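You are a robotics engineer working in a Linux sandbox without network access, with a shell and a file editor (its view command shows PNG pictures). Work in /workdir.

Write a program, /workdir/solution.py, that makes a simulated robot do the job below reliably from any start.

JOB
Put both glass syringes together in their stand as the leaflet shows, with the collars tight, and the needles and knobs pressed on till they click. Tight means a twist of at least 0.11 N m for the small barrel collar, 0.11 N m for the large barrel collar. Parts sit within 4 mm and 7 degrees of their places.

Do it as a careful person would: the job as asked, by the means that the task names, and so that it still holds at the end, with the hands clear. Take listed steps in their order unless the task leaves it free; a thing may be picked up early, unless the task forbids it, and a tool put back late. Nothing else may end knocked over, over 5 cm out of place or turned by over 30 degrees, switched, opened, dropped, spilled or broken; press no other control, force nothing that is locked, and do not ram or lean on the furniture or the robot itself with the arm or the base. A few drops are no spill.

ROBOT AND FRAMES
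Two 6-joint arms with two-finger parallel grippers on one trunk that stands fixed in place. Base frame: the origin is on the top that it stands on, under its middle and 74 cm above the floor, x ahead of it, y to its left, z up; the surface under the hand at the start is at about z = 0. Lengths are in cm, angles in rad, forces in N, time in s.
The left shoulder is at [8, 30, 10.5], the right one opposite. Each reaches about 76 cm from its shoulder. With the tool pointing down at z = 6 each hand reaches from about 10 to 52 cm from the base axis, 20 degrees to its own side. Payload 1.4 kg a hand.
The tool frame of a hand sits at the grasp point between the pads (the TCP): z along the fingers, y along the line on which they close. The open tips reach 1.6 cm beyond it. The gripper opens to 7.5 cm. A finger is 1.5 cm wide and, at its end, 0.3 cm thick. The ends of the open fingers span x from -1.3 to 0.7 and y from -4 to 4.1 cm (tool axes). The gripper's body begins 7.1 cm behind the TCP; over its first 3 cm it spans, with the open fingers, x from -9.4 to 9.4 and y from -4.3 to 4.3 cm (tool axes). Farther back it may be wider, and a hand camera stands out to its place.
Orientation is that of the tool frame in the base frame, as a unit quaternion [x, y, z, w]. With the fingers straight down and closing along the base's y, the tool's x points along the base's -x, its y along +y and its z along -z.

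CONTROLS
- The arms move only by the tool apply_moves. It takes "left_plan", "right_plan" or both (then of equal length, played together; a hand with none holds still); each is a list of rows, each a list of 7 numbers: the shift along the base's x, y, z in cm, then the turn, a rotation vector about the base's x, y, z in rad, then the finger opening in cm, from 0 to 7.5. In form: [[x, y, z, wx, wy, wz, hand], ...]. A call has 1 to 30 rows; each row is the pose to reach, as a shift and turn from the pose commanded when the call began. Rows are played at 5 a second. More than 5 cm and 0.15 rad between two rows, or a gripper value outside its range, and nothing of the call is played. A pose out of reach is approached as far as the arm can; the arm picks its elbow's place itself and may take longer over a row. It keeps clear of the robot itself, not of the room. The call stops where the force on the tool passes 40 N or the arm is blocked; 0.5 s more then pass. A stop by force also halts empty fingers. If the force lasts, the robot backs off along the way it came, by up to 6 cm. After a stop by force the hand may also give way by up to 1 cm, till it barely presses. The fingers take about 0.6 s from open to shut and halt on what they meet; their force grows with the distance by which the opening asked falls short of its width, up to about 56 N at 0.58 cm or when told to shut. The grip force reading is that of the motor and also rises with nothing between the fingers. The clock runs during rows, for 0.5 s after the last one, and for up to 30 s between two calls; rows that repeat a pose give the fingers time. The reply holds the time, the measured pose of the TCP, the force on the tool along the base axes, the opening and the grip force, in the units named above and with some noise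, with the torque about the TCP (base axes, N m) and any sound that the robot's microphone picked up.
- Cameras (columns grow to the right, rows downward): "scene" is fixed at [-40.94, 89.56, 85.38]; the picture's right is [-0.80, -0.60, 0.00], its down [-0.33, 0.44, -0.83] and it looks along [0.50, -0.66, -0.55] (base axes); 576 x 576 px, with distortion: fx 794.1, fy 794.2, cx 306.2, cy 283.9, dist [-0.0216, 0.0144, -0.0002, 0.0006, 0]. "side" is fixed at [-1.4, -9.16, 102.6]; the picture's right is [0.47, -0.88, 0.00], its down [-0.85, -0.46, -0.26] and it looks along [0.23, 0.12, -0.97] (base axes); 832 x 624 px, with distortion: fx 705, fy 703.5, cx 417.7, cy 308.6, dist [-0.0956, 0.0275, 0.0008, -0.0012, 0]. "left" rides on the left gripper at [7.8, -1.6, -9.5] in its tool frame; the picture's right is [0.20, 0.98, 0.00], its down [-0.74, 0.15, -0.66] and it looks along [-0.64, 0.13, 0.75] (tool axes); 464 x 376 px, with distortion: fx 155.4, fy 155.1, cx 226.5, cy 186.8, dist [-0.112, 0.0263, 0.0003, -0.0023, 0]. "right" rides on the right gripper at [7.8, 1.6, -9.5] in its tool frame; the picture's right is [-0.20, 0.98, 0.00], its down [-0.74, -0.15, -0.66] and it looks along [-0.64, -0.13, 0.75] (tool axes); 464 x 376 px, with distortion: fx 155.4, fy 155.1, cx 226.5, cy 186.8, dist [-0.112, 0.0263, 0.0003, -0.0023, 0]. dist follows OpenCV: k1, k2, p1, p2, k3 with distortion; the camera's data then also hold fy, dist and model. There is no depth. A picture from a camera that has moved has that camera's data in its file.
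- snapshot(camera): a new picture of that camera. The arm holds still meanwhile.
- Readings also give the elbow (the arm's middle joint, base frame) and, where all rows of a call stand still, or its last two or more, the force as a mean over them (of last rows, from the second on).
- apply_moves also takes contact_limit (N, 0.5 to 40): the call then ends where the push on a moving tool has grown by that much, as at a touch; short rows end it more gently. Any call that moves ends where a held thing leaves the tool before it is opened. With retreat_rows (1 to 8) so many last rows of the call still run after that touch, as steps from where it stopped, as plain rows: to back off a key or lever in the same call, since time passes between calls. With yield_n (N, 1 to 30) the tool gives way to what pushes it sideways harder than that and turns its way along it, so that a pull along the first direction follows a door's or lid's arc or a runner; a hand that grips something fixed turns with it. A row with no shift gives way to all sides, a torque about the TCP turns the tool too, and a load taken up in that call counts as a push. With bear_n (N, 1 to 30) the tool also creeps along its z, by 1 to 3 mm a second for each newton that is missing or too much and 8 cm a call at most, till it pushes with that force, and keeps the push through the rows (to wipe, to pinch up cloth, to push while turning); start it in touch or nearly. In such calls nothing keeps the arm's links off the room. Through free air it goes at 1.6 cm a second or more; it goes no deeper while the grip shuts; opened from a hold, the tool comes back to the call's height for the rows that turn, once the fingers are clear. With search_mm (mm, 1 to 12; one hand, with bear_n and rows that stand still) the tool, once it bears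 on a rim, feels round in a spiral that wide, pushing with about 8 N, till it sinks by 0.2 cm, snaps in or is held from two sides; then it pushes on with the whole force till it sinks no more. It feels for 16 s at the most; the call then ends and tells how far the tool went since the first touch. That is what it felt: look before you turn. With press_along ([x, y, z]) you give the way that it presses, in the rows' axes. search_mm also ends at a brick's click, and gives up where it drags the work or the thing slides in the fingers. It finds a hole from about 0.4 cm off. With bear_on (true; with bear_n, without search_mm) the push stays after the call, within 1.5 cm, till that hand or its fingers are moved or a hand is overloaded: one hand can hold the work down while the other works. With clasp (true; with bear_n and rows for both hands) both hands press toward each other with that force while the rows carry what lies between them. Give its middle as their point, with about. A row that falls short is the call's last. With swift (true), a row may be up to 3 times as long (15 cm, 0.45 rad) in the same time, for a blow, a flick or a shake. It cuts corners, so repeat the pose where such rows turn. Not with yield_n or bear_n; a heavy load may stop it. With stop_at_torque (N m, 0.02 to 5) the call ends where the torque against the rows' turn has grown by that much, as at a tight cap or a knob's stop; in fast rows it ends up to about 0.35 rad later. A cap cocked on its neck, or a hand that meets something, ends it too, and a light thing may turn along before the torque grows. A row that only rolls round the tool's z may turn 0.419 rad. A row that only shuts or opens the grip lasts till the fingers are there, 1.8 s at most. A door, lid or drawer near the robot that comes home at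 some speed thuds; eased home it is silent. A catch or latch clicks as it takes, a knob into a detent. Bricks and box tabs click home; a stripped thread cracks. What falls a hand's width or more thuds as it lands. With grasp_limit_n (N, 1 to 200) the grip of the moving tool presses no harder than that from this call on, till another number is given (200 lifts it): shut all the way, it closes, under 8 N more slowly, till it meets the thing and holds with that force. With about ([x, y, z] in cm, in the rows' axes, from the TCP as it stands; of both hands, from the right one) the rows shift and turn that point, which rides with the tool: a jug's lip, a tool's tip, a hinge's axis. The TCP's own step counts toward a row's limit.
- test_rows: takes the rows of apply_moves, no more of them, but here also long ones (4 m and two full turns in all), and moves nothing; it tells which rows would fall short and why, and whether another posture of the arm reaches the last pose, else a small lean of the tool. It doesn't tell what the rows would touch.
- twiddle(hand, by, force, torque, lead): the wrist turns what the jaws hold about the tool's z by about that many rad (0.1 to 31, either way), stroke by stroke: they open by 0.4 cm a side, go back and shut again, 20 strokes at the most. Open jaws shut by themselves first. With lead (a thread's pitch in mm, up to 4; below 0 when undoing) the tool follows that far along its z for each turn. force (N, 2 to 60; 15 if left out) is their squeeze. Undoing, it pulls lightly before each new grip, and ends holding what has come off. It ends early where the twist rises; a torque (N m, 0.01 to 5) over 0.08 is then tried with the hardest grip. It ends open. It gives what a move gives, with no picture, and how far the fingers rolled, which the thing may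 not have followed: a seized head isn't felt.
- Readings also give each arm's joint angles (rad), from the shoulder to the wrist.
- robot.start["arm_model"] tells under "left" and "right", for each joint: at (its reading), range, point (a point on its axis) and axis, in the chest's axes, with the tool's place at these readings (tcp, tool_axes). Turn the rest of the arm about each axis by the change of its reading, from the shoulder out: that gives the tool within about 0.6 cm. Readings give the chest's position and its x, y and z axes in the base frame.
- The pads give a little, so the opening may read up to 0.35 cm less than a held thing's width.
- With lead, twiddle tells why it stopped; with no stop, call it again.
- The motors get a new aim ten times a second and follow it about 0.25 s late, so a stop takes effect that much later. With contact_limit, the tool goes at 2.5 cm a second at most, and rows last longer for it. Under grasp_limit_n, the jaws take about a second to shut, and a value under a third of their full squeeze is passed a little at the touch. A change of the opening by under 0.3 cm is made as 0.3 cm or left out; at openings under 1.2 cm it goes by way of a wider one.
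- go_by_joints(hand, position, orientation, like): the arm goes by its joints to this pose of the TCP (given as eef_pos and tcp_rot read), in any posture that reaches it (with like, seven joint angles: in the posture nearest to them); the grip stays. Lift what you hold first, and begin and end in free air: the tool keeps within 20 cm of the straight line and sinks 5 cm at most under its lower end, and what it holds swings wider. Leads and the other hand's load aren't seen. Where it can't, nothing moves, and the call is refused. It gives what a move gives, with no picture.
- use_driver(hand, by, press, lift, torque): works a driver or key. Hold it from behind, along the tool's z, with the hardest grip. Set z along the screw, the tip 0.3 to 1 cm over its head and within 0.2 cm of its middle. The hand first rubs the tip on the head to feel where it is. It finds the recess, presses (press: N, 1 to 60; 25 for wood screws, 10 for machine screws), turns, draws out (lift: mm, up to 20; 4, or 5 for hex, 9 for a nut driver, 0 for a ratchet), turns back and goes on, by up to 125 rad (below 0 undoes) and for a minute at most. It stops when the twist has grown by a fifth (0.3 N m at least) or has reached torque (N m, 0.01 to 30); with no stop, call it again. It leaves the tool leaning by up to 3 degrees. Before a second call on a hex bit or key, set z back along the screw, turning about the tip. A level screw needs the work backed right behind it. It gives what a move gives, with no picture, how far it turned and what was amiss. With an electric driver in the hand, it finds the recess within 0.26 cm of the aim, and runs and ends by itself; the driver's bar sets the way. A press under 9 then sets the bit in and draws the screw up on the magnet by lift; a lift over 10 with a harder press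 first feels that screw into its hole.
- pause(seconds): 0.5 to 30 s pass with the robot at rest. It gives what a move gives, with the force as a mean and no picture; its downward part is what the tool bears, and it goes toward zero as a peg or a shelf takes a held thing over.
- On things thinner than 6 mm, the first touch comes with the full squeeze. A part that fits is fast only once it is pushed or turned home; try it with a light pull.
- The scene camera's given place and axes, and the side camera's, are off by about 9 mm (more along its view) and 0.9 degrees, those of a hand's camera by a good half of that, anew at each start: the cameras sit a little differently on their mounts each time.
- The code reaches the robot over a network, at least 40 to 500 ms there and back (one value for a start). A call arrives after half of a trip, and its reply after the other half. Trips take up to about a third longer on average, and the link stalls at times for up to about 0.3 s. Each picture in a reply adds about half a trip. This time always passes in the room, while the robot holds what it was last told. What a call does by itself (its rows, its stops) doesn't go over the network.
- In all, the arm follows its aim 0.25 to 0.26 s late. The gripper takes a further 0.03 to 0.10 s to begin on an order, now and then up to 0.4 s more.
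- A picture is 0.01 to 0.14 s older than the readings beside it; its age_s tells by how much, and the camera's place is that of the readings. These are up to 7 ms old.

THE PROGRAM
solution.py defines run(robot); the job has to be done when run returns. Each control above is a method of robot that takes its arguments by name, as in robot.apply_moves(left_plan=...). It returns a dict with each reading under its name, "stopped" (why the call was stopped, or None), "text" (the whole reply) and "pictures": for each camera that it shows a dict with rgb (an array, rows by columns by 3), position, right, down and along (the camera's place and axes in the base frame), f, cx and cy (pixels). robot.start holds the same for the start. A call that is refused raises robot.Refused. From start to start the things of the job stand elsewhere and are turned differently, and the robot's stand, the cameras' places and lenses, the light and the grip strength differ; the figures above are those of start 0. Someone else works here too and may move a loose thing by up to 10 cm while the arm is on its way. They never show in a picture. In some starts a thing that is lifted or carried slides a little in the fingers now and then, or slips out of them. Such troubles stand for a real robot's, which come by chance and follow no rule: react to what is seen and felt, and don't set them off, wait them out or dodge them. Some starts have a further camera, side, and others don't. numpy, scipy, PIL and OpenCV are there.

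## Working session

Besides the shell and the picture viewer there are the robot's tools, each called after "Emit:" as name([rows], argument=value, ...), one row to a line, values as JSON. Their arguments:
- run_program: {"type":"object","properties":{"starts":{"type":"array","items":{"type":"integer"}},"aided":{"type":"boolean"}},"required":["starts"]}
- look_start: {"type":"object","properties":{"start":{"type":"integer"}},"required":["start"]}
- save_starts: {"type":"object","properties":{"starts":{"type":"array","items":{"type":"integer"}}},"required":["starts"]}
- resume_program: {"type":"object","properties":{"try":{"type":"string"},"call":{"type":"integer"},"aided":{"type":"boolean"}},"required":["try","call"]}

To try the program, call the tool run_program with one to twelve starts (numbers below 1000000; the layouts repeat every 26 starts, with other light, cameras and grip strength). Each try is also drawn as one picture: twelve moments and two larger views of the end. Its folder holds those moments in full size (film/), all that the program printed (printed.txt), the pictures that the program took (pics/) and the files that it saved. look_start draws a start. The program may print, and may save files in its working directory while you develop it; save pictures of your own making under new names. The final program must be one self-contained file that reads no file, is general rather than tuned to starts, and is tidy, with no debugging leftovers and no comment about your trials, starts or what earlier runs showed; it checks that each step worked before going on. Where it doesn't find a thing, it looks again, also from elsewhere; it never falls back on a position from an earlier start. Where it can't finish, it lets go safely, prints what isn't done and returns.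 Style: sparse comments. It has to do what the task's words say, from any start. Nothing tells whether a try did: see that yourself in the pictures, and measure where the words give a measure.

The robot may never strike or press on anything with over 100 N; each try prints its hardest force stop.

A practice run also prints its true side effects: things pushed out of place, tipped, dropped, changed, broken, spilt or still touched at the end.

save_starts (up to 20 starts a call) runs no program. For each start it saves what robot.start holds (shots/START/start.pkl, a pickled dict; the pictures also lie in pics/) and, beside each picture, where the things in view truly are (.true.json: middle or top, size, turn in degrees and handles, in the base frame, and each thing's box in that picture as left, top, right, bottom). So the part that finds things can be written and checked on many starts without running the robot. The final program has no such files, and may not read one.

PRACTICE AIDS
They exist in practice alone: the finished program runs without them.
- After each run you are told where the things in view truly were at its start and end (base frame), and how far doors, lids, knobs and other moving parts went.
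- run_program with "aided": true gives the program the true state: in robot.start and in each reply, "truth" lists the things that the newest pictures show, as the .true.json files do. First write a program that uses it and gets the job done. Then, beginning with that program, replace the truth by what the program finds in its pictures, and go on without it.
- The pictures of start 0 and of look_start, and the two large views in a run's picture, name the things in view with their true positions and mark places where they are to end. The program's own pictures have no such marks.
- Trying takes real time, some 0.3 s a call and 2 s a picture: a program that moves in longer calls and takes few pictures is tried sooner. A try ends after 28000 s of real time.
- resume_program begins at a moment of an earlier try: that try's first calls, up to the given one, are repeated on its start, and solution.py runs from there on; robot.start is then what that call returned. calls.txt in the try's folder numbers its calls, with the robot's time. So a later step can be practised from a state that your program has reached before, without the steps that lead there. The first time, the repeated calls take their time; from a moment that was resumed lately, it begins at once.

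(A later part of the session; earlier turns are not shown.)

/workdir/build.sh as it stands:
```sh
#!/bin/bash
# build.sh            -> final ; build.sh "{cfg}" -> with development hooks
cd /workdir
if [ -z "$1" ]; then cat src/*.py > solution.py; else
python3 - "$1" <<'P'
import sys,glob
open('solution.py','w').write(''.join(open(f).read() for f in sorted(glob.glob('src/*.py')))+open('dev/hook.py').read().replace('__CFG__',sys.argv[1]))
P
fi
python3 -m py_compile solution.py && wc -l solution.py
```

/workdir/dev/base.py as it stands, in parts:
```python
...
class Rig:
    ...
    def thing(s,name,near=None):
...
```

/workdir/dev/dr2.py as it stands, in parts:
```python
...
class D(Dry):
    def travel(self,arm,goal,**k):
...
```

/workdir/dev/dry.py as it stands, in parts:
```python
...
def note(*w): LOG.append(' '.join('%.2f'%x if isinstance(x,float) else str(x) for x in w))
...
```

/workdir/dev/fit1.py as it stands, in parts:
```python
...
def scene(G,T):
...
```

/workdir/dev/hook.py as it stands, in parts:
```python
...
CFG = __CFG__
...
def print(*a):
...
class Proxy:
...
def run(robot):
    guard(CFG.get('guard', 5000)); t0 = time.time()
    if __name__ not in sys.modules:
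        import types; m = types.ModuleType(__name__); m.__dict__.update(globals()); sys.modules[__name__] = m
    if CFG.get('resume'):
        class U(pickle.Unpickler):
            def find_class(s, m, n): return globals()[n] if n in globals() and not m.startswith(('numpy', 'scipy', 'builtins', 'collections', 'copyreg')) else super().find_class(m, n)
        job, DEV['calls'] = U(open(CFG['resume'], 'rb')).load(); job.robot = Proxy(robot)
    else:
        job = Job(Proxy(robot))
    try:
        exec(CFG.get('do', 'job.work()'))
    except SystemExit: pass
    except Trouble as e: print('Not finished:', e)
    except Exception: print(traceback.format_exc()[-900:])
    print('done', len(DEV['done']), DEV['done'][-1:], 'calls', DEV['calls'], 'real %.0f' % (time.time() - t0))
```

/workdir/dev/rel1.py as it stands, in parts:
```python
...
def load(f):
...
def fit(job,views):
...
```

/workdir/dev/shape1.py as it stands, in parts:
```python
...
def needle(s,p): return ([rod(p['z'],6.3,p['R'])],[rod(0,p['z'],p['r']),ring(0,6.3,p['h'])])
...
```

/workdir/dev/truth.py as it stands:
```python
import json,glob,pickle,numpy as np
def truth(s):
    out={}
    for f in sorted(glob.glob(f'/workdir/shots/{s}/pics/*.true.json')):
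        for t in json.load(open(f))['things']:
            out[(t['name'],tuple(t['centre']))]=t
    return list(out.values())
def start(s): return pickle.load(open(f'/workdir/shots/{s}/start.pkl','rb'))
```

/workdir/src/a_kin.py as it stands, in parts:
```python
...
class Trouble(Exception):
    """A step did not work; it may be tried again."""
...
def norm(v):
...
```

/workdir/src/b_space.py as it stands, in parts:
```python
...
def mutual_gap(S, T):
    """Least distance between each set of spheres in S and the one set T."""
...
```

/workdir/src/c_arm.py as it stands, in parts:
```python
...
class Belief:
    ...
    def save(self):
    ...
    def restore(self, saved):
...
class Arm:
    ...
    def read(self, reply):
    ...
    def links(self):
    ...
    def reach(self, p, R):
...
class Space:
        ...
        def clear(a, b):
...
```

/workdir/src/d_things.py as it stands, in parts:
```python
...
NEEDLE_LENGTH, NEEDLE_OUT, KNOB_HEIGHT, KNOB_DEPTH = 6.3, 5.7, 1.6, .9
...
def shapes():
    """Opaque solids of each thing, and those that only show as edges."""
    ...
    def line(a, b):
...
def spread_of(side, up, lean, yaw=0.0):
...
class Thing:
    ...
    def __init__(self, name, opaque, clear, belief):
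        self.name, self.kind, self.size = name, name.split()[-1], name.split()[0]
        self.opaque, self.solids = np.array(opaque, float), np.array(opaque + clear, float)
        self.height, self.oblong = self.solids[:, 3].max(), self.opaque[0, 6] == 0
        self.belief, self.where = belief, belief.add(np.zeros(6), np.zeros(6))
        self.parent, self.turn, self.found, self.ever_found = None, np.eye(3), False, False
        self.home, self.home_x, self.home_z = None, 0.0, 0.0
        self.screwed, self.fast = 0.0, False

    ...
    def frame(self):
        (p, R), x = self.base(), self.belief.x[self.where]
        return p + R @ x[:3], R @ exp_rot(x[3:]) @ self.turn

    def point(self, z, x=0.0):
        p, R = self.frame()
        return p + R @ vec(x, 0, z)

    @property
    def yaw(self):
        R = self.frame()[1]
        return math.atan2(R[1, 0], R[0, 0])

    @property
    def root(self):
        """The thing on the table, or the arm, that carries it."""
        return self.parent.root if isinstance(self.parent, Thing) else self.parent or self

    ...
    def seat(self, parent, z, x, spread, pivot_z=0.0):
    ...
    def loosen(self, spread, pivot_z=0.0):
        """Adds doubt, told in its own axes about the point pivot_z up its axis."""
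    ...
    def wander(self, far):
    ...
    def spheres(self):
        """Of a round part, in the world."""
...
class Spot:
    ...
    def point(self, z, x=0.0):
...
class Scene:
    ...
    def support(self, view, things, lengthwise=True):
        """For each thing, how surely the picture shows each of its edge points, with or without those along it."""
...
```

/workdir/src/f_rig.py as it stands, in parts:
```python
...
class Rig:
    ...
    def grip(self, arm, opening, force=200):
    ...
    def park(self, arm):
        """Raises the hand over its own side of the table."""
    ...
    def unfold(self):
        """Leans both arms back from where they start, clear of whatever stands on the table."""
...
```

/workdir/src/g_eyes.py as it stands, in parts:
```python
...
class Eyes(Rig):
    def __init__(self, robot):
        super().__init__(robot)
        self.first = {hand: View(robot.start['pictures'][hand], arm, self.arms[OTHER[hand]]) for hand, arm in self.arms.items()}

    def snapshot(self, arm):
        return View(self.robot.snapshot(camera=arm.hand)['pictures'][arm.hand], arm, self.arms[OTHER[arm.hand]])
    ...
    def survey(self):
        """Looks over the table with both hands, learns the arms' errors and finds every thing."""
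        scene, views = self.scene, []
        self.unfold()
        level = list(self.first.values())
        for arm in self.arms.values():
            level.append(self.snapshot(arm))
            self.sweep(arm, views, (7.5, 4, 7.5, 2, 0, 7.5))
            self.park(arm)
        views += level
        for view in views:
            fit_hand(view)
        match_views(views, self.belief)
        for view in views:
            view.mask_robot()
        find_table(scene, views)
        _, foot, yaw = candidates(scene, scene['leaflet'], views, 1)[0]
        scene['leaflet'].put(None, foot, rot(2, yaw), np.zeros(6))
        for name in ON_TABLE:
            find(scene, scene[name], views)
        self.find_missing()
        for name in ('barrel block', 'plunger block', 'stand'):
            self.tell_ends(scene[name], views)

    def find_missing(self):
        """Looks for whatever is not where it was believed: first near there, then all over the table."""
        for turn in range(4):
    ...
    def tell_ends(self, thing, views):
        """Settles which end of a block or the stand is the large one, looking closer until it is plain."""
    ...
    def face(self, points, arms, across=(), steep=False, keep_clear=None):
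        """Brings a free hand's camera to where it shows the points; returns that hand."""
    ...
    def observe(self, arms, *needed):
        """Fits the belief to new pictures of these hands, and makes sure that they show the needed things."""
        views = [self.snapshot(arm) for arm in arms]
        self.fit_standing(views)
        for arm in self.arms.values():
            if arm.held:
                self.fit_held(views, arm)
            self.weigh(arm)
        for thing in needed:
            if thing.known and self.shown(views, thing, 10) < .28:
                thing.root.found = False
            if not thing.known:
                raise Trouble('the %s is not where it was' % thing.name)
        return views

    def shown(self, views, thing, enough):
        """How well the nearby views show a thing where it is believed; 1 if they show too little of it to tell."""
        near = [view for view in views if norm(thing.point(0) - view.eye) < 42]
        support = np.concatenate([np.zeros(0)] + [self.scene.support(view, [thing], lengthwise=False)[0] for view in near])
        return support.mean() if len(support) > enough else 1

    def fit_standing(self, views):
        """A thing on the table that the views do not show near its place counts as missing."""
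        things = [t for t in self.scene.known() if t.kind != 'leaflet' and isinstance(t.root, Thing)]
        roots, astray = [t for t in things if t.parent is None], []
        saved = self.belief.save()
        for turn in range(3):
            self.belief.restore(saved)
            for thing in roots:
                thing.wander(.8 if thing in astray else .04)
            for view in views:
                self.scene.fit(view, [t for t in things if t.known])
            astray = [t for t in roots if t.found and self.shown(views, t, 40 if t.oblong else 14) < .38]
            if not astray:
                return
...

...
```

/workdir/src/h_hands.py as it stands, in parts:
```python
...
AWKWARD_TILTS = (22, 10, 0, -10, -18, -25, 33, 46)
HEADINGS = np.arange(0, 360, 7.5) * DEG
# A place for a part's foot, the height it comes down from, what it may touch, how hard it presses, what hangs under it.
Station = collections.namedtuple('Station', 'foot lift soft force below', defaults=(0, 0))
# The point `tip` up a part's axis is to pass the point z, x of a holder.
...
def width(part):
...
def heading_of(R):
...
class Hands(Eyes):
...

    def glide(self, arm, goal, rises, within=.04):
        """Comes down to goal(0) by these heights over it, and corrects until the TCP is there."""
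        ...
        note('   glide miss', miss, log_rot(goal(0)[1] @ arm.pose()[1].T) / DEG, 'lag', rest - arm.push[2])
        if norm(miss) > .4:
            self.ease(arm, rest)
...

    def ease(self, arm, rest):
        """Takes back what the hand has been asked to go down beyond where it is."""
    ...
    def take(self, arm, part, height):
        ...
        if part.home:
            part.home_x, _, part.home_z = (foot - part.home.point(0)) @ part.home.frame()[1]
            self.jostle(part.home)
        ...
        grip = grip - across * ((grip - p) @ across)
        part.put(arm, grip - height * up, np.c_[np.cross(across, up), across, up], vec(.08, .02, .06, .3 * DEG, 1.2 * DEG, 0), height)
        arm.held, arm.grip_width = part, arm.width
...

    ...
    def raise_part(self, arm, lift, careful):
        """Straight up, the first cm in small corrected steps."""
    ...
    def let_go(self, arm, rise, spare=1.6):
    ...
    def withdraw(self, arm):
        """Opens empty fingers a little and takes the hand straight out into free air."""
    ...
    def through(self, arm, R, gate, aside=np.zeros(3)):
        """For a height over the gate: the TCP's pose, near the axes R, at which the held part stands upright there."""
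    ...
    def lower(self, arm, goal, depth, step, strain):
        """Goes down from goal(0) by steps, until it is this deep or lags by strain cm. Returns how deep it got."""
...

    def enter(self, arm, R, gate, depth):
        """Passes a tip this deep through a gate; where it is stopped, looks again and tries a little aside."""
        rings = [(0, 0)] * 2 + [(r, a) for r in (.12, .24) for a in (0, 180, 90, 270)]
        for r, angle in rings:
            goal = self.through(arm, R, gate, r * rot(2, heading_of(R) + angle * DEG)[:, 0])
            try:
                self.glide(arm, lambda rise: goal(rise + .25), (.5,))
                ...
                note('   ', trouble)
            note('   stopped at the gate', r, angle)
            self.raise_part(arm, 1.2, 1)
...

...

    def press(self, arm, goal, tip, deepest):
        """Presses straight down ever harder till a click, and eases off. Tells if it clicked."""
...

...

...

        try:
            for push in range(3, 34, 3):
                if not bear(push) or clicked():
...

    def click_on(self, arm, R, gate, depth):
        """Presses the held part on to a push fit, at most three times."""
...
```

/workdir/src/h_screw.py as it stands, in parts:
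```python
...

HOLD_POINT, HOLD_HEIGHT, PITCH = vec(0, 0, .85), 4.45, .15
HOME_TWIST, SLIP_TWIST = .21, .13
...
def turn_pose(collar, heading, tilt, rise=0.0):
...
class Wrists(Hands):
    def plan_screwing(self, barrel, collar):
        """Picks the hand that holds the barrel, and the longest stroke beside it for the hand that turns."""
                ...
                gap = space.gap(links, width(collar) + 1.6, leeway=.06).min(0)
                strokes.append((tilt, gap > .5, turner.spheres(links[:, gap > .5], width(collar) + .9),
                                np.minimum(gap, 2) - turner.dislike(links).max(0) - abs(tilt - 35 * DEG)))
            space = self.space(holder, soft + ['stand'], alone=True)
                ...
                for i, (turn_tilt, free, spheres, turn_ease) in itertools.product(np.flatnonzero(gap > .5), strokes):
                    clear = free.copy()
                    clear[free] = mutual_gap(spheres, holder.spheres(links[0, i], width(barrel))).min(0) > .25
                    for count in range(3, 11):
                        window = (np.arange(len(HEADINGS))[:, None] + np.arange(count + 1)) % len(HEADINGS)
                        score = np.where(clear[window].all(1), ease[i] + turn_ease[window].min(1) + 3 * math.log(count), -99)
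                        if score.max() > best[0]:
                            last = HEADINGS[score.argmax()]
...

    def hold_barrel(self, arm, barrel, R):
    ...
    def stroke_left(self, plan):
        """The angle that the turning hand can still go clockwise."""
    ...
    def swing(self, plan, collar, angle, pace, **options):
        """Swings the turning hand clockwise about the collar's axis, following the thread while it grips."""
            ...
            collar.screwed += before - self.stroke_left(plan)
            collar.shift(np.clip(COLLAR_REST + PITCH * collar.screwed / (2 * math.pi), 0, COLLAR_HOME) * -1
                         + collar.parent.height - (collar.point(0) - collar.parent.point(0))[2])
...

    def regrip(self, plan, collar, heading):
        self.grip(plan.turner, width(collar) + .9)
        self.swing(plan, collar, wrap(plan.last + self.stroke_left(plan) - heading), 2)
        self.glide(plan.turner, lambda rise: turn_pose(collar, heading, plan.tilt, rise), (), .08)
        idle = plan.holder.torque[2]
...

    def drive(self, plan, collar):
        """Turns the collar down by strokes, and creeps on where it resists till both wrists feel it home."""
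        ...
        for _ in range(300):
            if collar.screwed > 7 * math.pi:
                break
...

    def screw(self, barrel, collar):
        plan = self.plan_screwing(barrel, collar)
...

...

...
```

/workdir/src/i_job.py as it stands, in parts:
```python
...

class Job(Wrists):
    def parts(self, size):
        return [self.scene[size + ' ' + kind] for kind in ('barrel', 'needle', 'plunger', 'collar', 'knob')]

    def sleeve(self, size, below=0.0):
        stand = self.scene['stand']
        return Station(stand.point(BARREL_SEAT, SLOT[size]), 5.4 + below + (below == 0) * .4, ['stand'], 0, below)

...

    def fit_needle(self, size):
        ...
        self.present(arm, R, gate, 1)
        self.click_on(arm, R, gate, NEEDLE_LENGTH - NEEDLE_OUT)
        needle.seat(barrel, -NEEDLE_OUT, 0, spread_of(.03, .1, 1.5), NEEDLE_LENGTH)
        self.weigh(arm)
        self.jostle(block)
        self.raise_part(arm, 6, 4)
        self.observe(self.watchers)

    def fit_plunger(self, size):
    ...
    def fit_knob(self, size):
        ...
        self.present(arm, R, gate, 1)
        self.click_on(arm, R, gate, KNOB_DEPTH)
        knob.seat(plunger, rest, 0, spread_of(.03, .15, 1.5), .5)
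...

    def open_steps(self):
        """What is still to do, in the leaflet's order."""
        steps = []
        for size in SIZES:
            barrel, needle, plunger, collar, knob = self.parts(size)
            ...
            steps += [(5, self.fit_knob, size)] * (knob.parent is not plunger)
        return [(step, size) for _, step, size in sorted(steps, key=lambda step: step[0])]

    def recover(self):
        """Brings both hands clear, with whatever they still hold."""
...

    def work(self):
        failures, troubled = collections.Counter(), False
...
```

```bash
cd /workdir && python3 - <<'E'
def sub(f,*pairs):
    s=open(f).read()
    for a,b in pairs:
        assert s.count(a)==1,(f,a,s.count(a))
        s=s.replace(a,b)
    open(f,'w').write(s)
s=open('src/h_hands.py').read()
old_click=s[s.index("    def click_on"):]
sub('src/h_hands.py',
("vec(.08, .02, .06, .3 * DEG, 1.2 * DEG, 0), height)","vec(.17, .03, .1, .3 * DEG, 1.2 * DEG, 0), height)"),
("HEADINGS = np.arange(0, 360, 7.5) * DEG\n","""HEADINGS = np.arange(0, 360, 7.5) * DEG
ASIDE = [(0, 0), (0, 0), (.13, 0), (-.13, 0), (0, .12), (0, -.12), (.26, 0), (-.26, 0), (0, .24), (0, -.24), (.4, 0), (-.4, 0)]
"""),
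("""    def enter(self, arm, R, gate, depth):""","""    def enter(self, arm, R, gate, depth, offsets=ASIDE):"""),
("""        rings = [(0, 0)] * 2 + [(r, a) for r in (.12, .24) for a in (0, 180, 90, 270)]
        for r, angle in rings:
            goal = self.through(arm, R, gate, r * rot(2, heading_of(R) + angle * DEG)[:, 0])
""","""        for offset in offsets:
            goal = self.through(arm, R, gate, rot(2, heading_of(R)) @ vec(*offset, 0))
"""),
("note('   stopped at the gate', r, angle)","note('   stopped at the gate', offset)"),
("def press(self, arm, goal, tip, deepest):","def press(self, arm, goal, tip, deepest, force):"),
("for push in range(3, 34, 3):","for push in range(3, force + 1, 3):"),
(old_click,'''    def click_on(self, arm, R, gate, lead_in, depth, forces):
        """Presses the held part on to a push fit that it enters freely by lead_in, once for each force."""
        for attempt, force in enumerate(forces):
            self.glide(arm, lambda rise: self.through(arm, R, gate)(rise + .9), (), .15)
            self.observe(self.watchers, gate.holder)
            goal = self.enter(arm, R, gate, lead_in, ASIDE[attempt + (attempt > 0):])
            self.lower(arm, goal, depth + .3, .2, .5)
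            if self.press(arm, goal, gate.tip, depth + .8, force):
                return
            self.raise_part(arm, depth + 1.2, 2)
        raise Trouble('the %s did not click on to the %s' % (gate.part.name, gate.holder.name))
'''))
sub('src/i_job.py',
("self.click_on(arm, R, gate, NEEDLE_LENGTH - NEEDLE_OUT)","self.click_on(arm, R, gate, -.1, NEEDLE_LENGTH - NEEDLE_OUT, (21, 27, 33))"),
("self.click_on(arm, R, gate, KNOB_DEPTH)","self.click_on(arm, R, gate, .55, KNOB_DEPTH, (30, 33))"))
sub('src/g_eyes.py',
("""                thing.wander(.8 if thing in astray else .04)
            for view in views:
""","""                thing.wander(.8 if thing in astray else .04)
            for view in views:
                self.belief.loosen(view.arm.jitter, 12 * JITTER * (len(astray) > 1))
"""))
E
cat > dev/t8.py <<'E'
# is the needle on the barrel or still in the block?
from rel1 import *
for run in sorted(glob.glob('/workdir/runs/029_*')):
    for n,size in re.findall(r'\[(\d+) \d+s\] === DONE fit needle \((\w+)\)',open(run+'/log.txt').read()):
        job,views,T=load('%s/o%04d.pkl'%(run,int(n)));fit(job,views);nd=job.scene[size+' needle'];out=[]
        for k in range(2):
            if k:
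                nd.seat(job.scene['needle block'],.6,SLOT[size]*.6,spread_of(.04,.02,1),2)
                for v in views: job.scene.fit(v,[nd])
            out.append(['%.2f/%d'%(s.mean(),len(s)) for v in views for s in job.scene.support(v,[nd]) if len(s)])
        print(run[-2:],size,out)
E
cd dev; OMP_NUM_THREADS=1 python3 t8.py
```

```text
52 small [['0.68/51', '0.82/47'], ['0.34/28', '0.42/24']]
52 large [['0.62/53', '0.84/42'], ['0.41/28', '0.37/24']]
53 small [['0.70/53', '0.81/48'], ['0.21/26', '0.41/24']]
53 large [['0.75/45', '0.77/42'], ['0.22/26', '0.38/24']]
54 small [['0.74/39', '0.81/46'], ['0.29/20', '0.43/24']]
54 large [['0.51/53', '0.82/42'], ['0.28/28', '0.42/24']]
57 small [['0.75/39', '0.72/46'], ['0.34/20', '0.34/24']]
57 large [['0.49/55', '0.75/42'], ['0.36/28', '0.19/24']]
58 small [['0.75/51', '0.85/44'], ['0.48/26', '0.41/24']]
58 large [['0.71/51', '0.84/40'], ['0.38/28', '0.42/20']]
61 small [['0.65/57', '0.83/46'], ['0.21/30', '0.37/24']]
61 large [['0.63/55', '0.83/42'], ['0.50/32', '0.42/24']]
62 small [['0.65/51', '0.76/48'], ['0.24/28', '0.34/24']]
62 large [['0.54/45', '0.78/44'], ['0.32/20', '0.37/24']]
69 small [['0.65/53', '0.80/44'], ['0.44/24', '0.24/24']]
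69 large [['0.48/51', '0.79/42'], ['0.14/28', '0.31/20']]
71 small [['0.60/59', '0.83/46'], ['0.28/30', '0.38/24']]
72 small [['0.44/49', '0.77/44'], ['0.01/30', '0.28/24']]
72 large [['0.68/39', '0.74/40'], ['0.31/20', '0.50/20']]
73 small [['0.53/41', '0.78/44'], ['0.13/20', '0.41/24']]
73 large [['0.47/47', '0.79/40'], ['0.08/20', '0.39/20']]
76 small [['0.47/55', '0.77/51'], ['0.21/30', '0.28/24']]
76 large [['0.77/55', '0.77/42'], ['0.37/26', '0.35/22']]
```

```bash
cd /workdir && cat > dev/ed.py <<'E'
def sub(f,*pairs):
    f='/workdir/src/'+f;s=open(f).read()
    for a,b in pairs:
        assert s.count(a)==1,(f,a,s.count(a))
        s=s.replace(a,b)
    open(f,'w').write(s)
def between(f,a,b=None):
    s=open('/workdir/src/'+f).read();i=s.index(a)
    return s[i:s.index(b,i)] if b else s[i:]
E
cd dev && python3 - <<'E'
from ed import *
sub('g_eyes.py',
('''    def shown(self, views, thing, enough):
        """How well the nearby views show a thing where it is believed; 1 if they show too little of it to tell."""''',
'''    def shown(self, views, thing, enough=10, otherwise=1):
        """How well the nearby views show a thing where it is believed, if they show enough of its edge points."""'''),
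("if len(support) > enough else 1\n","""if len(support) > enough else otherwise

    def shown_better(self, views, thing, holder, z, x):
        \"\"\"Believes a thing to sit in a holder instead, if the views show it better there.\"\"\"
        before, parent, turn, saved = self.shown(views, thing), thing.parent, thing.turn, self.belief.save()
        thing.seat(holder, z, x, spread_of(.04, .02, 1), 2)
        if self.shown(views, thing, otherwise=0) > before + .1:
            return True
        thing.parent, thing.turn = parent, turn
        self.belief.restore(saved)
        return False
"""),
("self.shown(views, thing, 10) < .28","self.shown(views, thing) < .28"))
sub('i_job.py',
("""        needle.seat(barrel, -NEEDLE_OUT, 0, spread_of(.03, .1, 1.5), NEEDLE_LENGTH)
""","""        x, _, z = block.local(needle.point(0))
        needle.seat(barrel, -NEEDLE_OUT, 0, spread_of(.03, .1, 1.5), NEEDLE_LENGTH)
"""),
("""        self.observe(self.watchers)
""","""        if self.shown_better(self.observe(self.watchers), needle, block, z, x):
            raise Trouble('the needle stayed in its block')
"""))
sub('d_things.py',
("""    @property
    def yaw(self):""","""    def local(self, point):
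        p, R = self.frame()
        return (point - p) @ R

    @property
    def yaw(self):"""),
("self.screwed, self.fast = 0.0, False","self.screwed, self.undone, self.fast = 0.0, False, False"))
sub('h_hands.py',("(foot - part.home.point(0)) @ part.home.frame()[1]","part.home.local(foot)"))
sub('h_screw.py',
("""                    clear = free.copy()
                    clear[free] = mutual_gap(spheres, holder.spheres(links[0, i], width(barrel))).min(0) > .25
""","""                    apart = np.zeros(len(HEADINGS))
                    apart[free] = mutual_gap(spheres, holder.spheres(links[0, i], width(barrel))).min(0).clip(0, .7)
"""),
("""                        score = np.where(clear[window].all(1), ease[i] + turn_ease[window].min(1) + 3 * math.log(count), -99)
""","""                        least = apart[window].min(1)
                        score = np.where(least > .2, ease[i] + turn_ease[window].min(1) + 3 * math.log(count) + 5 * least, -99)
"""),
("width(collar) + .9),\n                                np.min","width(collar) + REGRIP),\n                                np.min"),
("self.grip(plan.turner, width(collar) + .9)","self.grip(plan.turner, width(collar) + REGRIP)"),
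("HOLD_POINT, HOLD_HEIGHT, PITCH = vec(0, 0, .85), 4.45, .15","HOLD_POINT, HOLD_HEIGHT, REGRIP = vec(0, 0, .85), 4.45, .9\nPITCH, FULL_TURN = .15, 2 * math.pi"),
("PITCH * collar.screwed / (2 * math.pi)","PITCH * collar.screwed / FULL_TURN"),
("collar.screwed > 7 * math.pi","collar.screwed > 3.5 * FULL_TURN"),
("heading, plan.tilt, rise), (), .08)","heading, plan.tilt, rise), (), .08, .3)"),
(between('h_screw.py',"    def screw(self"),'''    def undo(self, plan, collar):
        """Turns the collar back off its thread, so that it can sit square again."""
        collar.undone = True
        while collar.screwed > -20 * DEG:
            self.regrip(plan, collar, plan.last)
            self.swing(plan, collar, plan.last - plan.first, .9)
        collar.screwed = 0

    def screw(self, barrel, collar):
        plan = self.plan_screwing(barrel, collar)
        turner, holder = plan.turner, plan.holder

        def goal(rise):
            return turn_pose(collar, plan.first, plan.tilt, rise)

        self.hold_barrel(holder, barrel, plan.hold)
        self.grip(turner, width(collar) + 1.6)
        self.travel(turner, turner.reach(*goal(5)), may_ask=False)
        self.observe([turner], collar)
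        self.line(turner, *goal(2))
        self.observe([turner], collar)
        self.grip(turner, width(collar) + REGRIP)
        try:
            self.glide(turner, goal, (1.2, .5), .1)
            self.drive(plan, collar)
            if collar.screwed < 1.5 * FULL_TURN and not collar.undone:
                self.undo(plan, collar)
                self.drive(plan, collar)
        except Blocked:
            turner.shunned.append(turner.links)
            raise
        collar.fast = True
        self.let_go(turner, 5, 1)
        self.withdraw(holder)
'''))
sub('h_hands.py',
("def glide(self, arm, goal, rises, within=.04):","def glide(self, arm, goal, rises, within=.04, at_most=.4):"),
("if norm(miss) > .4:","if norm(miss) > at_most:"))
sub('i_job.py',
(between('i_job.py',"    def work(self):"),'''    def check(self, size):
        """Looks at a finished syringe once more."""
        barrel, _, _, collar, knob = self.parts(size)
        arm = self.face(np.array([barrel.point(4.5), knob.point(1)]), self.arms.values(), steep=True)
        self.observe([arm], barrel, collar, knob)
        if barrel.frame()[1][2, 2] < math.cos(6 * DEG):
            print('The %s syringe leans in its sleeve.' % size)
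        self.checked.add(size)

    def work(self):
        failures, troubled = collections.Counter(), False
        while self.open_steps():
            step, *args = self.open_steps()[0]
            try:
                if troubled:
                    troubled = False
                    self.recover()
                if self.surveyed:
                    self.find_missing()
                step(*args)
                self.finished(title(step, *args))
            except Trouble as trouble:
                print('%s: %s' % (title(step, *args), trouble))
                failures[title(step, *args)] += 1
                troubled = True
                if failures[title(step, *args)] > 5:
                    return

    def leave(self):
        """Puts down what a hand still holds and takes both hands clear."""
        with contextlib.suppress(Trouble):
            self.recover()
        for arm in self.arms.values():
            for action in (self.put_back, self.set_down, self.put_back, self.set_down):
                with contextlib.suppress(Trouble):
                    if arm.held:
                        action(arm)
        for arm in list(self.arms.values()) * 2:
            with contextlib.suppress(Trouble):
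                self.withdraw(arm)
                self.park(arm)

    def finished(self, name):
        pass


def title(step, *args):
    return ' '.join([step.__name__.replace('_', ' ')] + ['(%s)' % arg for arg in args])


def run(robot):
    job = Job(robot)
    try:
        job.work()
    finally:
        job.leave()
        print('Not done: ' + ', '.join(title(*step) for step in job.open_steps()) if job.open_steps() else 'Both syringes are assembled.')
'''),
("""class Job(Wrists):
""","""class Job(Wrists):
    def __init__(self, robot):
        super().__init__(robot)
        self.checked = set()

"""),
("""        steps = []
        for size""","""        steps = [(-1, self.survey)] * (not self.surveyed)
        for size"""),
("""        return [(step, size) for _, step, size in sorted(steps, key=lambda step: step[0])]
""","""            steps += [(6, self.check, size)] * (size not in self.checked)
        return [step[1:] for step in sorted(steps, key=lambda step: step[0])]
"""))
sub('g_eyes.py',
("""for hand, arm in self.arms.items()}
""","""for hand, arm in self.arms.items()}
        self.surveyed = False
"""),
("""            self.tell_ends(scene[name], views)

    def find_missing""","""            self.tell_ends(scene[name], views)
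        self.surveyed = True

    def find_missing"""))
s=open('hook.py').read()
s=s.replace("exec(CFG.get('do', 'job.work()'))","exec(CFG.get('do', 'job.work(); job.leave(); print([title(*s) for s in job.open_steps()])'))")
s=s.replace("job.robot = Proxy(robot)\n    else:","job.robot = Proxy(robot)\n        job.__dict__.setdefault('checked', set()); job.__dict__.setdefault('surveyed', True)\n        for name, shape in shapes().items():\n            t = job.scene[name]; t.opaque, t.solids = np.array(shape[0], float), np.array(shape[0] + shape[1], float); t.__dict__.setdefault('undone', False)\n    else:")
open('hook.py','w').write(s)
E
sed -n 1,40p dry.py
```

```text
# the whole job on a make-believe robot without errors, pictures or contact: tests the planners
from lib import *
import lib
from truth import start
LOG=[]
def note(*w): LOG.append(' '.join('%.2f'%x if isinstance(x,float) else str(x) for x in w))
lib.note=note
class Fake:
    class Refused(Exception): pass
    def __init__(s,n):
        s.start=dict(start(n));s.st={k:v for k,v in s.start.items() if k!='pictures'};s.st.update(stopped=None,text='');s.calls=s.rows=0;s.q={};s.low={}
    def apply_moves(s,**k):
        s.calls+=1
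        for h in SIDE:
            P=k.get(h+'_plan')
            if not P: continue
            P=np.array(P);assert len(P)<=30;s.rows+=len(P)
            d=np.diff(np.vstack([np.zeros(7),P]),axis=0);assert norm(d[:,:3]).max()<5
            Rs=[np.eye(3)]+[exp_rot(r[3:6]) for r in P];assert max(norm(log_rot(b@a.T)) for a,b in zip(Rs,Rs[1:]))<.15
            arm=s.job.arms[h];p,R=forward(h,arm.motors);p=p+P[-1,:3];R=Rs[-1]@R;q=inverse(h,p,R);g=SIDE[h]
            assert np.isfinite(q).all()
            s.st[h+'_eef_pos']=p.tolist();s.st[h+'_joint angles']=[-g*q[0],q[1],0,q[2],q[3],g*q[4]+math.pi/2,g*q[5]]
            s.st[h+'_opening']=P[-1,6] or (arm.width if arm.held or getattr(arm,'shut',0) else 0)
        return dict(s.st)
def inject(job,n,rng=None):
    sc=job.scene;T=truth(n);by={t['name']:t for t in T};by.setdefault('leaflet',dict(centre=[63,np.mean([t['centre'][1] for t in T if 'block' in t['name'] or 'stand' in t['name']])],yaw=-90));knobs=[t for t in T if 'knob' in t['name']]
    for name in ON_TABLE+('leaflet',):
        th=sc[name];t={'stand':by['syringe stand'],'small collar':by['small barrel collar'],'large collar':by['large barrel collar'],'small knob':knobs[0],'large knob':knobs[1]}.get(name) or by[name]
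        th.put(None,vec(*t['centre'][:2],0),rot(2,t['yaw']*DEG),np.zeros(6));th.ever_found=True
        if name in HOLDS: fill(sc,th)
    sc.wall=min(-41.8,np.mean([t['centre'][1] for t in T if 'block' in t['name'] or 'stand' in t['name']])-60)
class Dry(Job):
    def observe(self,arms,*needed):
        for a in self.arms.values(): self.weigh(a)
        self.robot.calls+=len(arms)
    def close_on(self,arm,part):
        arm.shut=1;arm.width=self.robot.st[arm.hand+'_opening']=width(part)-.1;self.grip(arm,0);return True
    def lower(self,arm,goal,depth,step,strain):
        if strain==.55: depth-=.5
        self.line(arm,*goal(-depth));return depth
```

```bash
cd /workdir/dev && sed -n 40,80p dry.py
```

```text
        self.line(arm,*goal(-depth));return depth
    def press(self,*a): return True
    def drive(self,plan,collar):
        self.regrip(plan,collar,plan.first);self.swing(plan,collar,self.stroke_left(plan),.9);self.regrip(plan,collar,plan.first)
def dry(n,cls=Dry):
    LOG.clear();r=Fake(n);job=r.job=cls(r);inject(job,n);t0=time.time();job.unfold()
    try: job.work();res='ok'
    except Trouble as e: res='FAILED %s'%e
    return job,r,res,time.time()-t0
if __name__=='__main__':
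    for n in map(int,sys.argv[1:]):
        job,r,res,dt=dry(n)
        plans=[l.split() for l in LOG if l.startswith('plan')]
        print(n,res,'calls',r.calls,'rows',r.rows,'%.0fs'%dt,'|',' '.join((p[3][0]+p[4]) if p[1]!='screwing' else 'S'+p[2][0]+p[3] for p in plans),'|',collections.Counter(l[:30] for l in LOG if l.startswith('no ')).most_common(),flush=True)
        open('/tmp/dry%d.log'%n,'w').write('\n'.join(LOG))
```

```bash
cd /workdir/dev && python3 - <<'E'
s=open('dry.py').read()
s=s.replace("        self.robot.calls+=len(arms)\n","        self.robot.calls+=len(arms);return []\n")
s=s.replace("self.swing(plan,collar,self.stroke_left(plan),.9);self.regrip(plan,collar,plan.first)","self.swing(plan,collar,self.stroke_left(plan),.9);self.regrip(plan,collar,plan.first);collar.screwed+=11*(collar.size=='large' or collar.undone)")
s=s.replace("job.unfold()\n    try: job.work();res='ok'","job.unfold();job.surveyed=True\n    try: job.work();job.leave();res=str([title(*s) for s in job.open_steps()])")
s=s.replace("'S'+p[2][0]+p[3] for","'S'+p[2][0]+p[3]+''.join(x+',' for x in p[6:]) for")
open('dry.py','w').write(s)
E
export OMP_NUM_THREADS=1; (timeout 560 python3 dry.py 6 10 0 > /tmp/k.txt 2>&1 &); timeout 560 python3 dry.py 24 9 19; sleep 20; cat /tmp/k.txt
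```

```text
24 [] calls 430 rows 1358 7s | l2.98 l2.99 l1.17 l2.98 l1.61 l2.47 l2.48 r2.51 r2.23 r2.44 Sr11.03[,43.,345.,277.5], Sr13.52[,35.,352.5,277.5], l2.47 r2.45 | []
9 [] calls 451 rows 1466 7s | l2.99 l2.99 l1.42 l2.99 l1.46 l2.25 l2.98 l2.48 l2.78 l2.49 Sr11.10[,27.,375.,300.], Sr13.03[,43.,345.,277.5], r3.00 l2.73 r2.98 l2.73 l2.48 | []
19 [] calls 450 rows 1574 9s | r2.99 l2.99 l1.58 l2.98 r1.63 r2.81 r2.99 r2.74 r2.80 l0.53 Sl11.62[,35.,105.,52.5], Sl12.65[35.,82.5,7.5], r0.66 r2.73 r2.70 r2.73 r2.52 | []
6 [] calls 433 rows 1448 7s | l2.98 l2.99 l1.57 l2.38 l1.61 l2.66 l2.56 l2.65 l2.36 l2.57 Sr8.96[,27.,367.5,307.5], Sr13.50[,35.,352.5,277.5], l2.11 r2.34 | []
10 [] calls 430 rows 1368 6s | l2.99 l2.99 l1.68 l2.98 l1.64 l2.74 l2.98 l2.48 l2.81 l2.71 Sr10.50[,27.,367.5,307.5], Sr13.54[,35.,360.,285.], l2.58 r0.78 | []
0 [] calls 427 rows 1479 9s | l2.98 l2.99 l1.38 l2.59 l1.01 l2.50 r2.74 r2.50 l2.59 l2.23 Sr12.27[,35.,330.,270.], Sr12.28[,35.,300.,240.], r2.48 r2.49 | [('no side view: no free place to', 2)]
```

```bash
cd /workdir && ./build.sh "dict(guard=9000)"
```

```text
2307 solution.py
```

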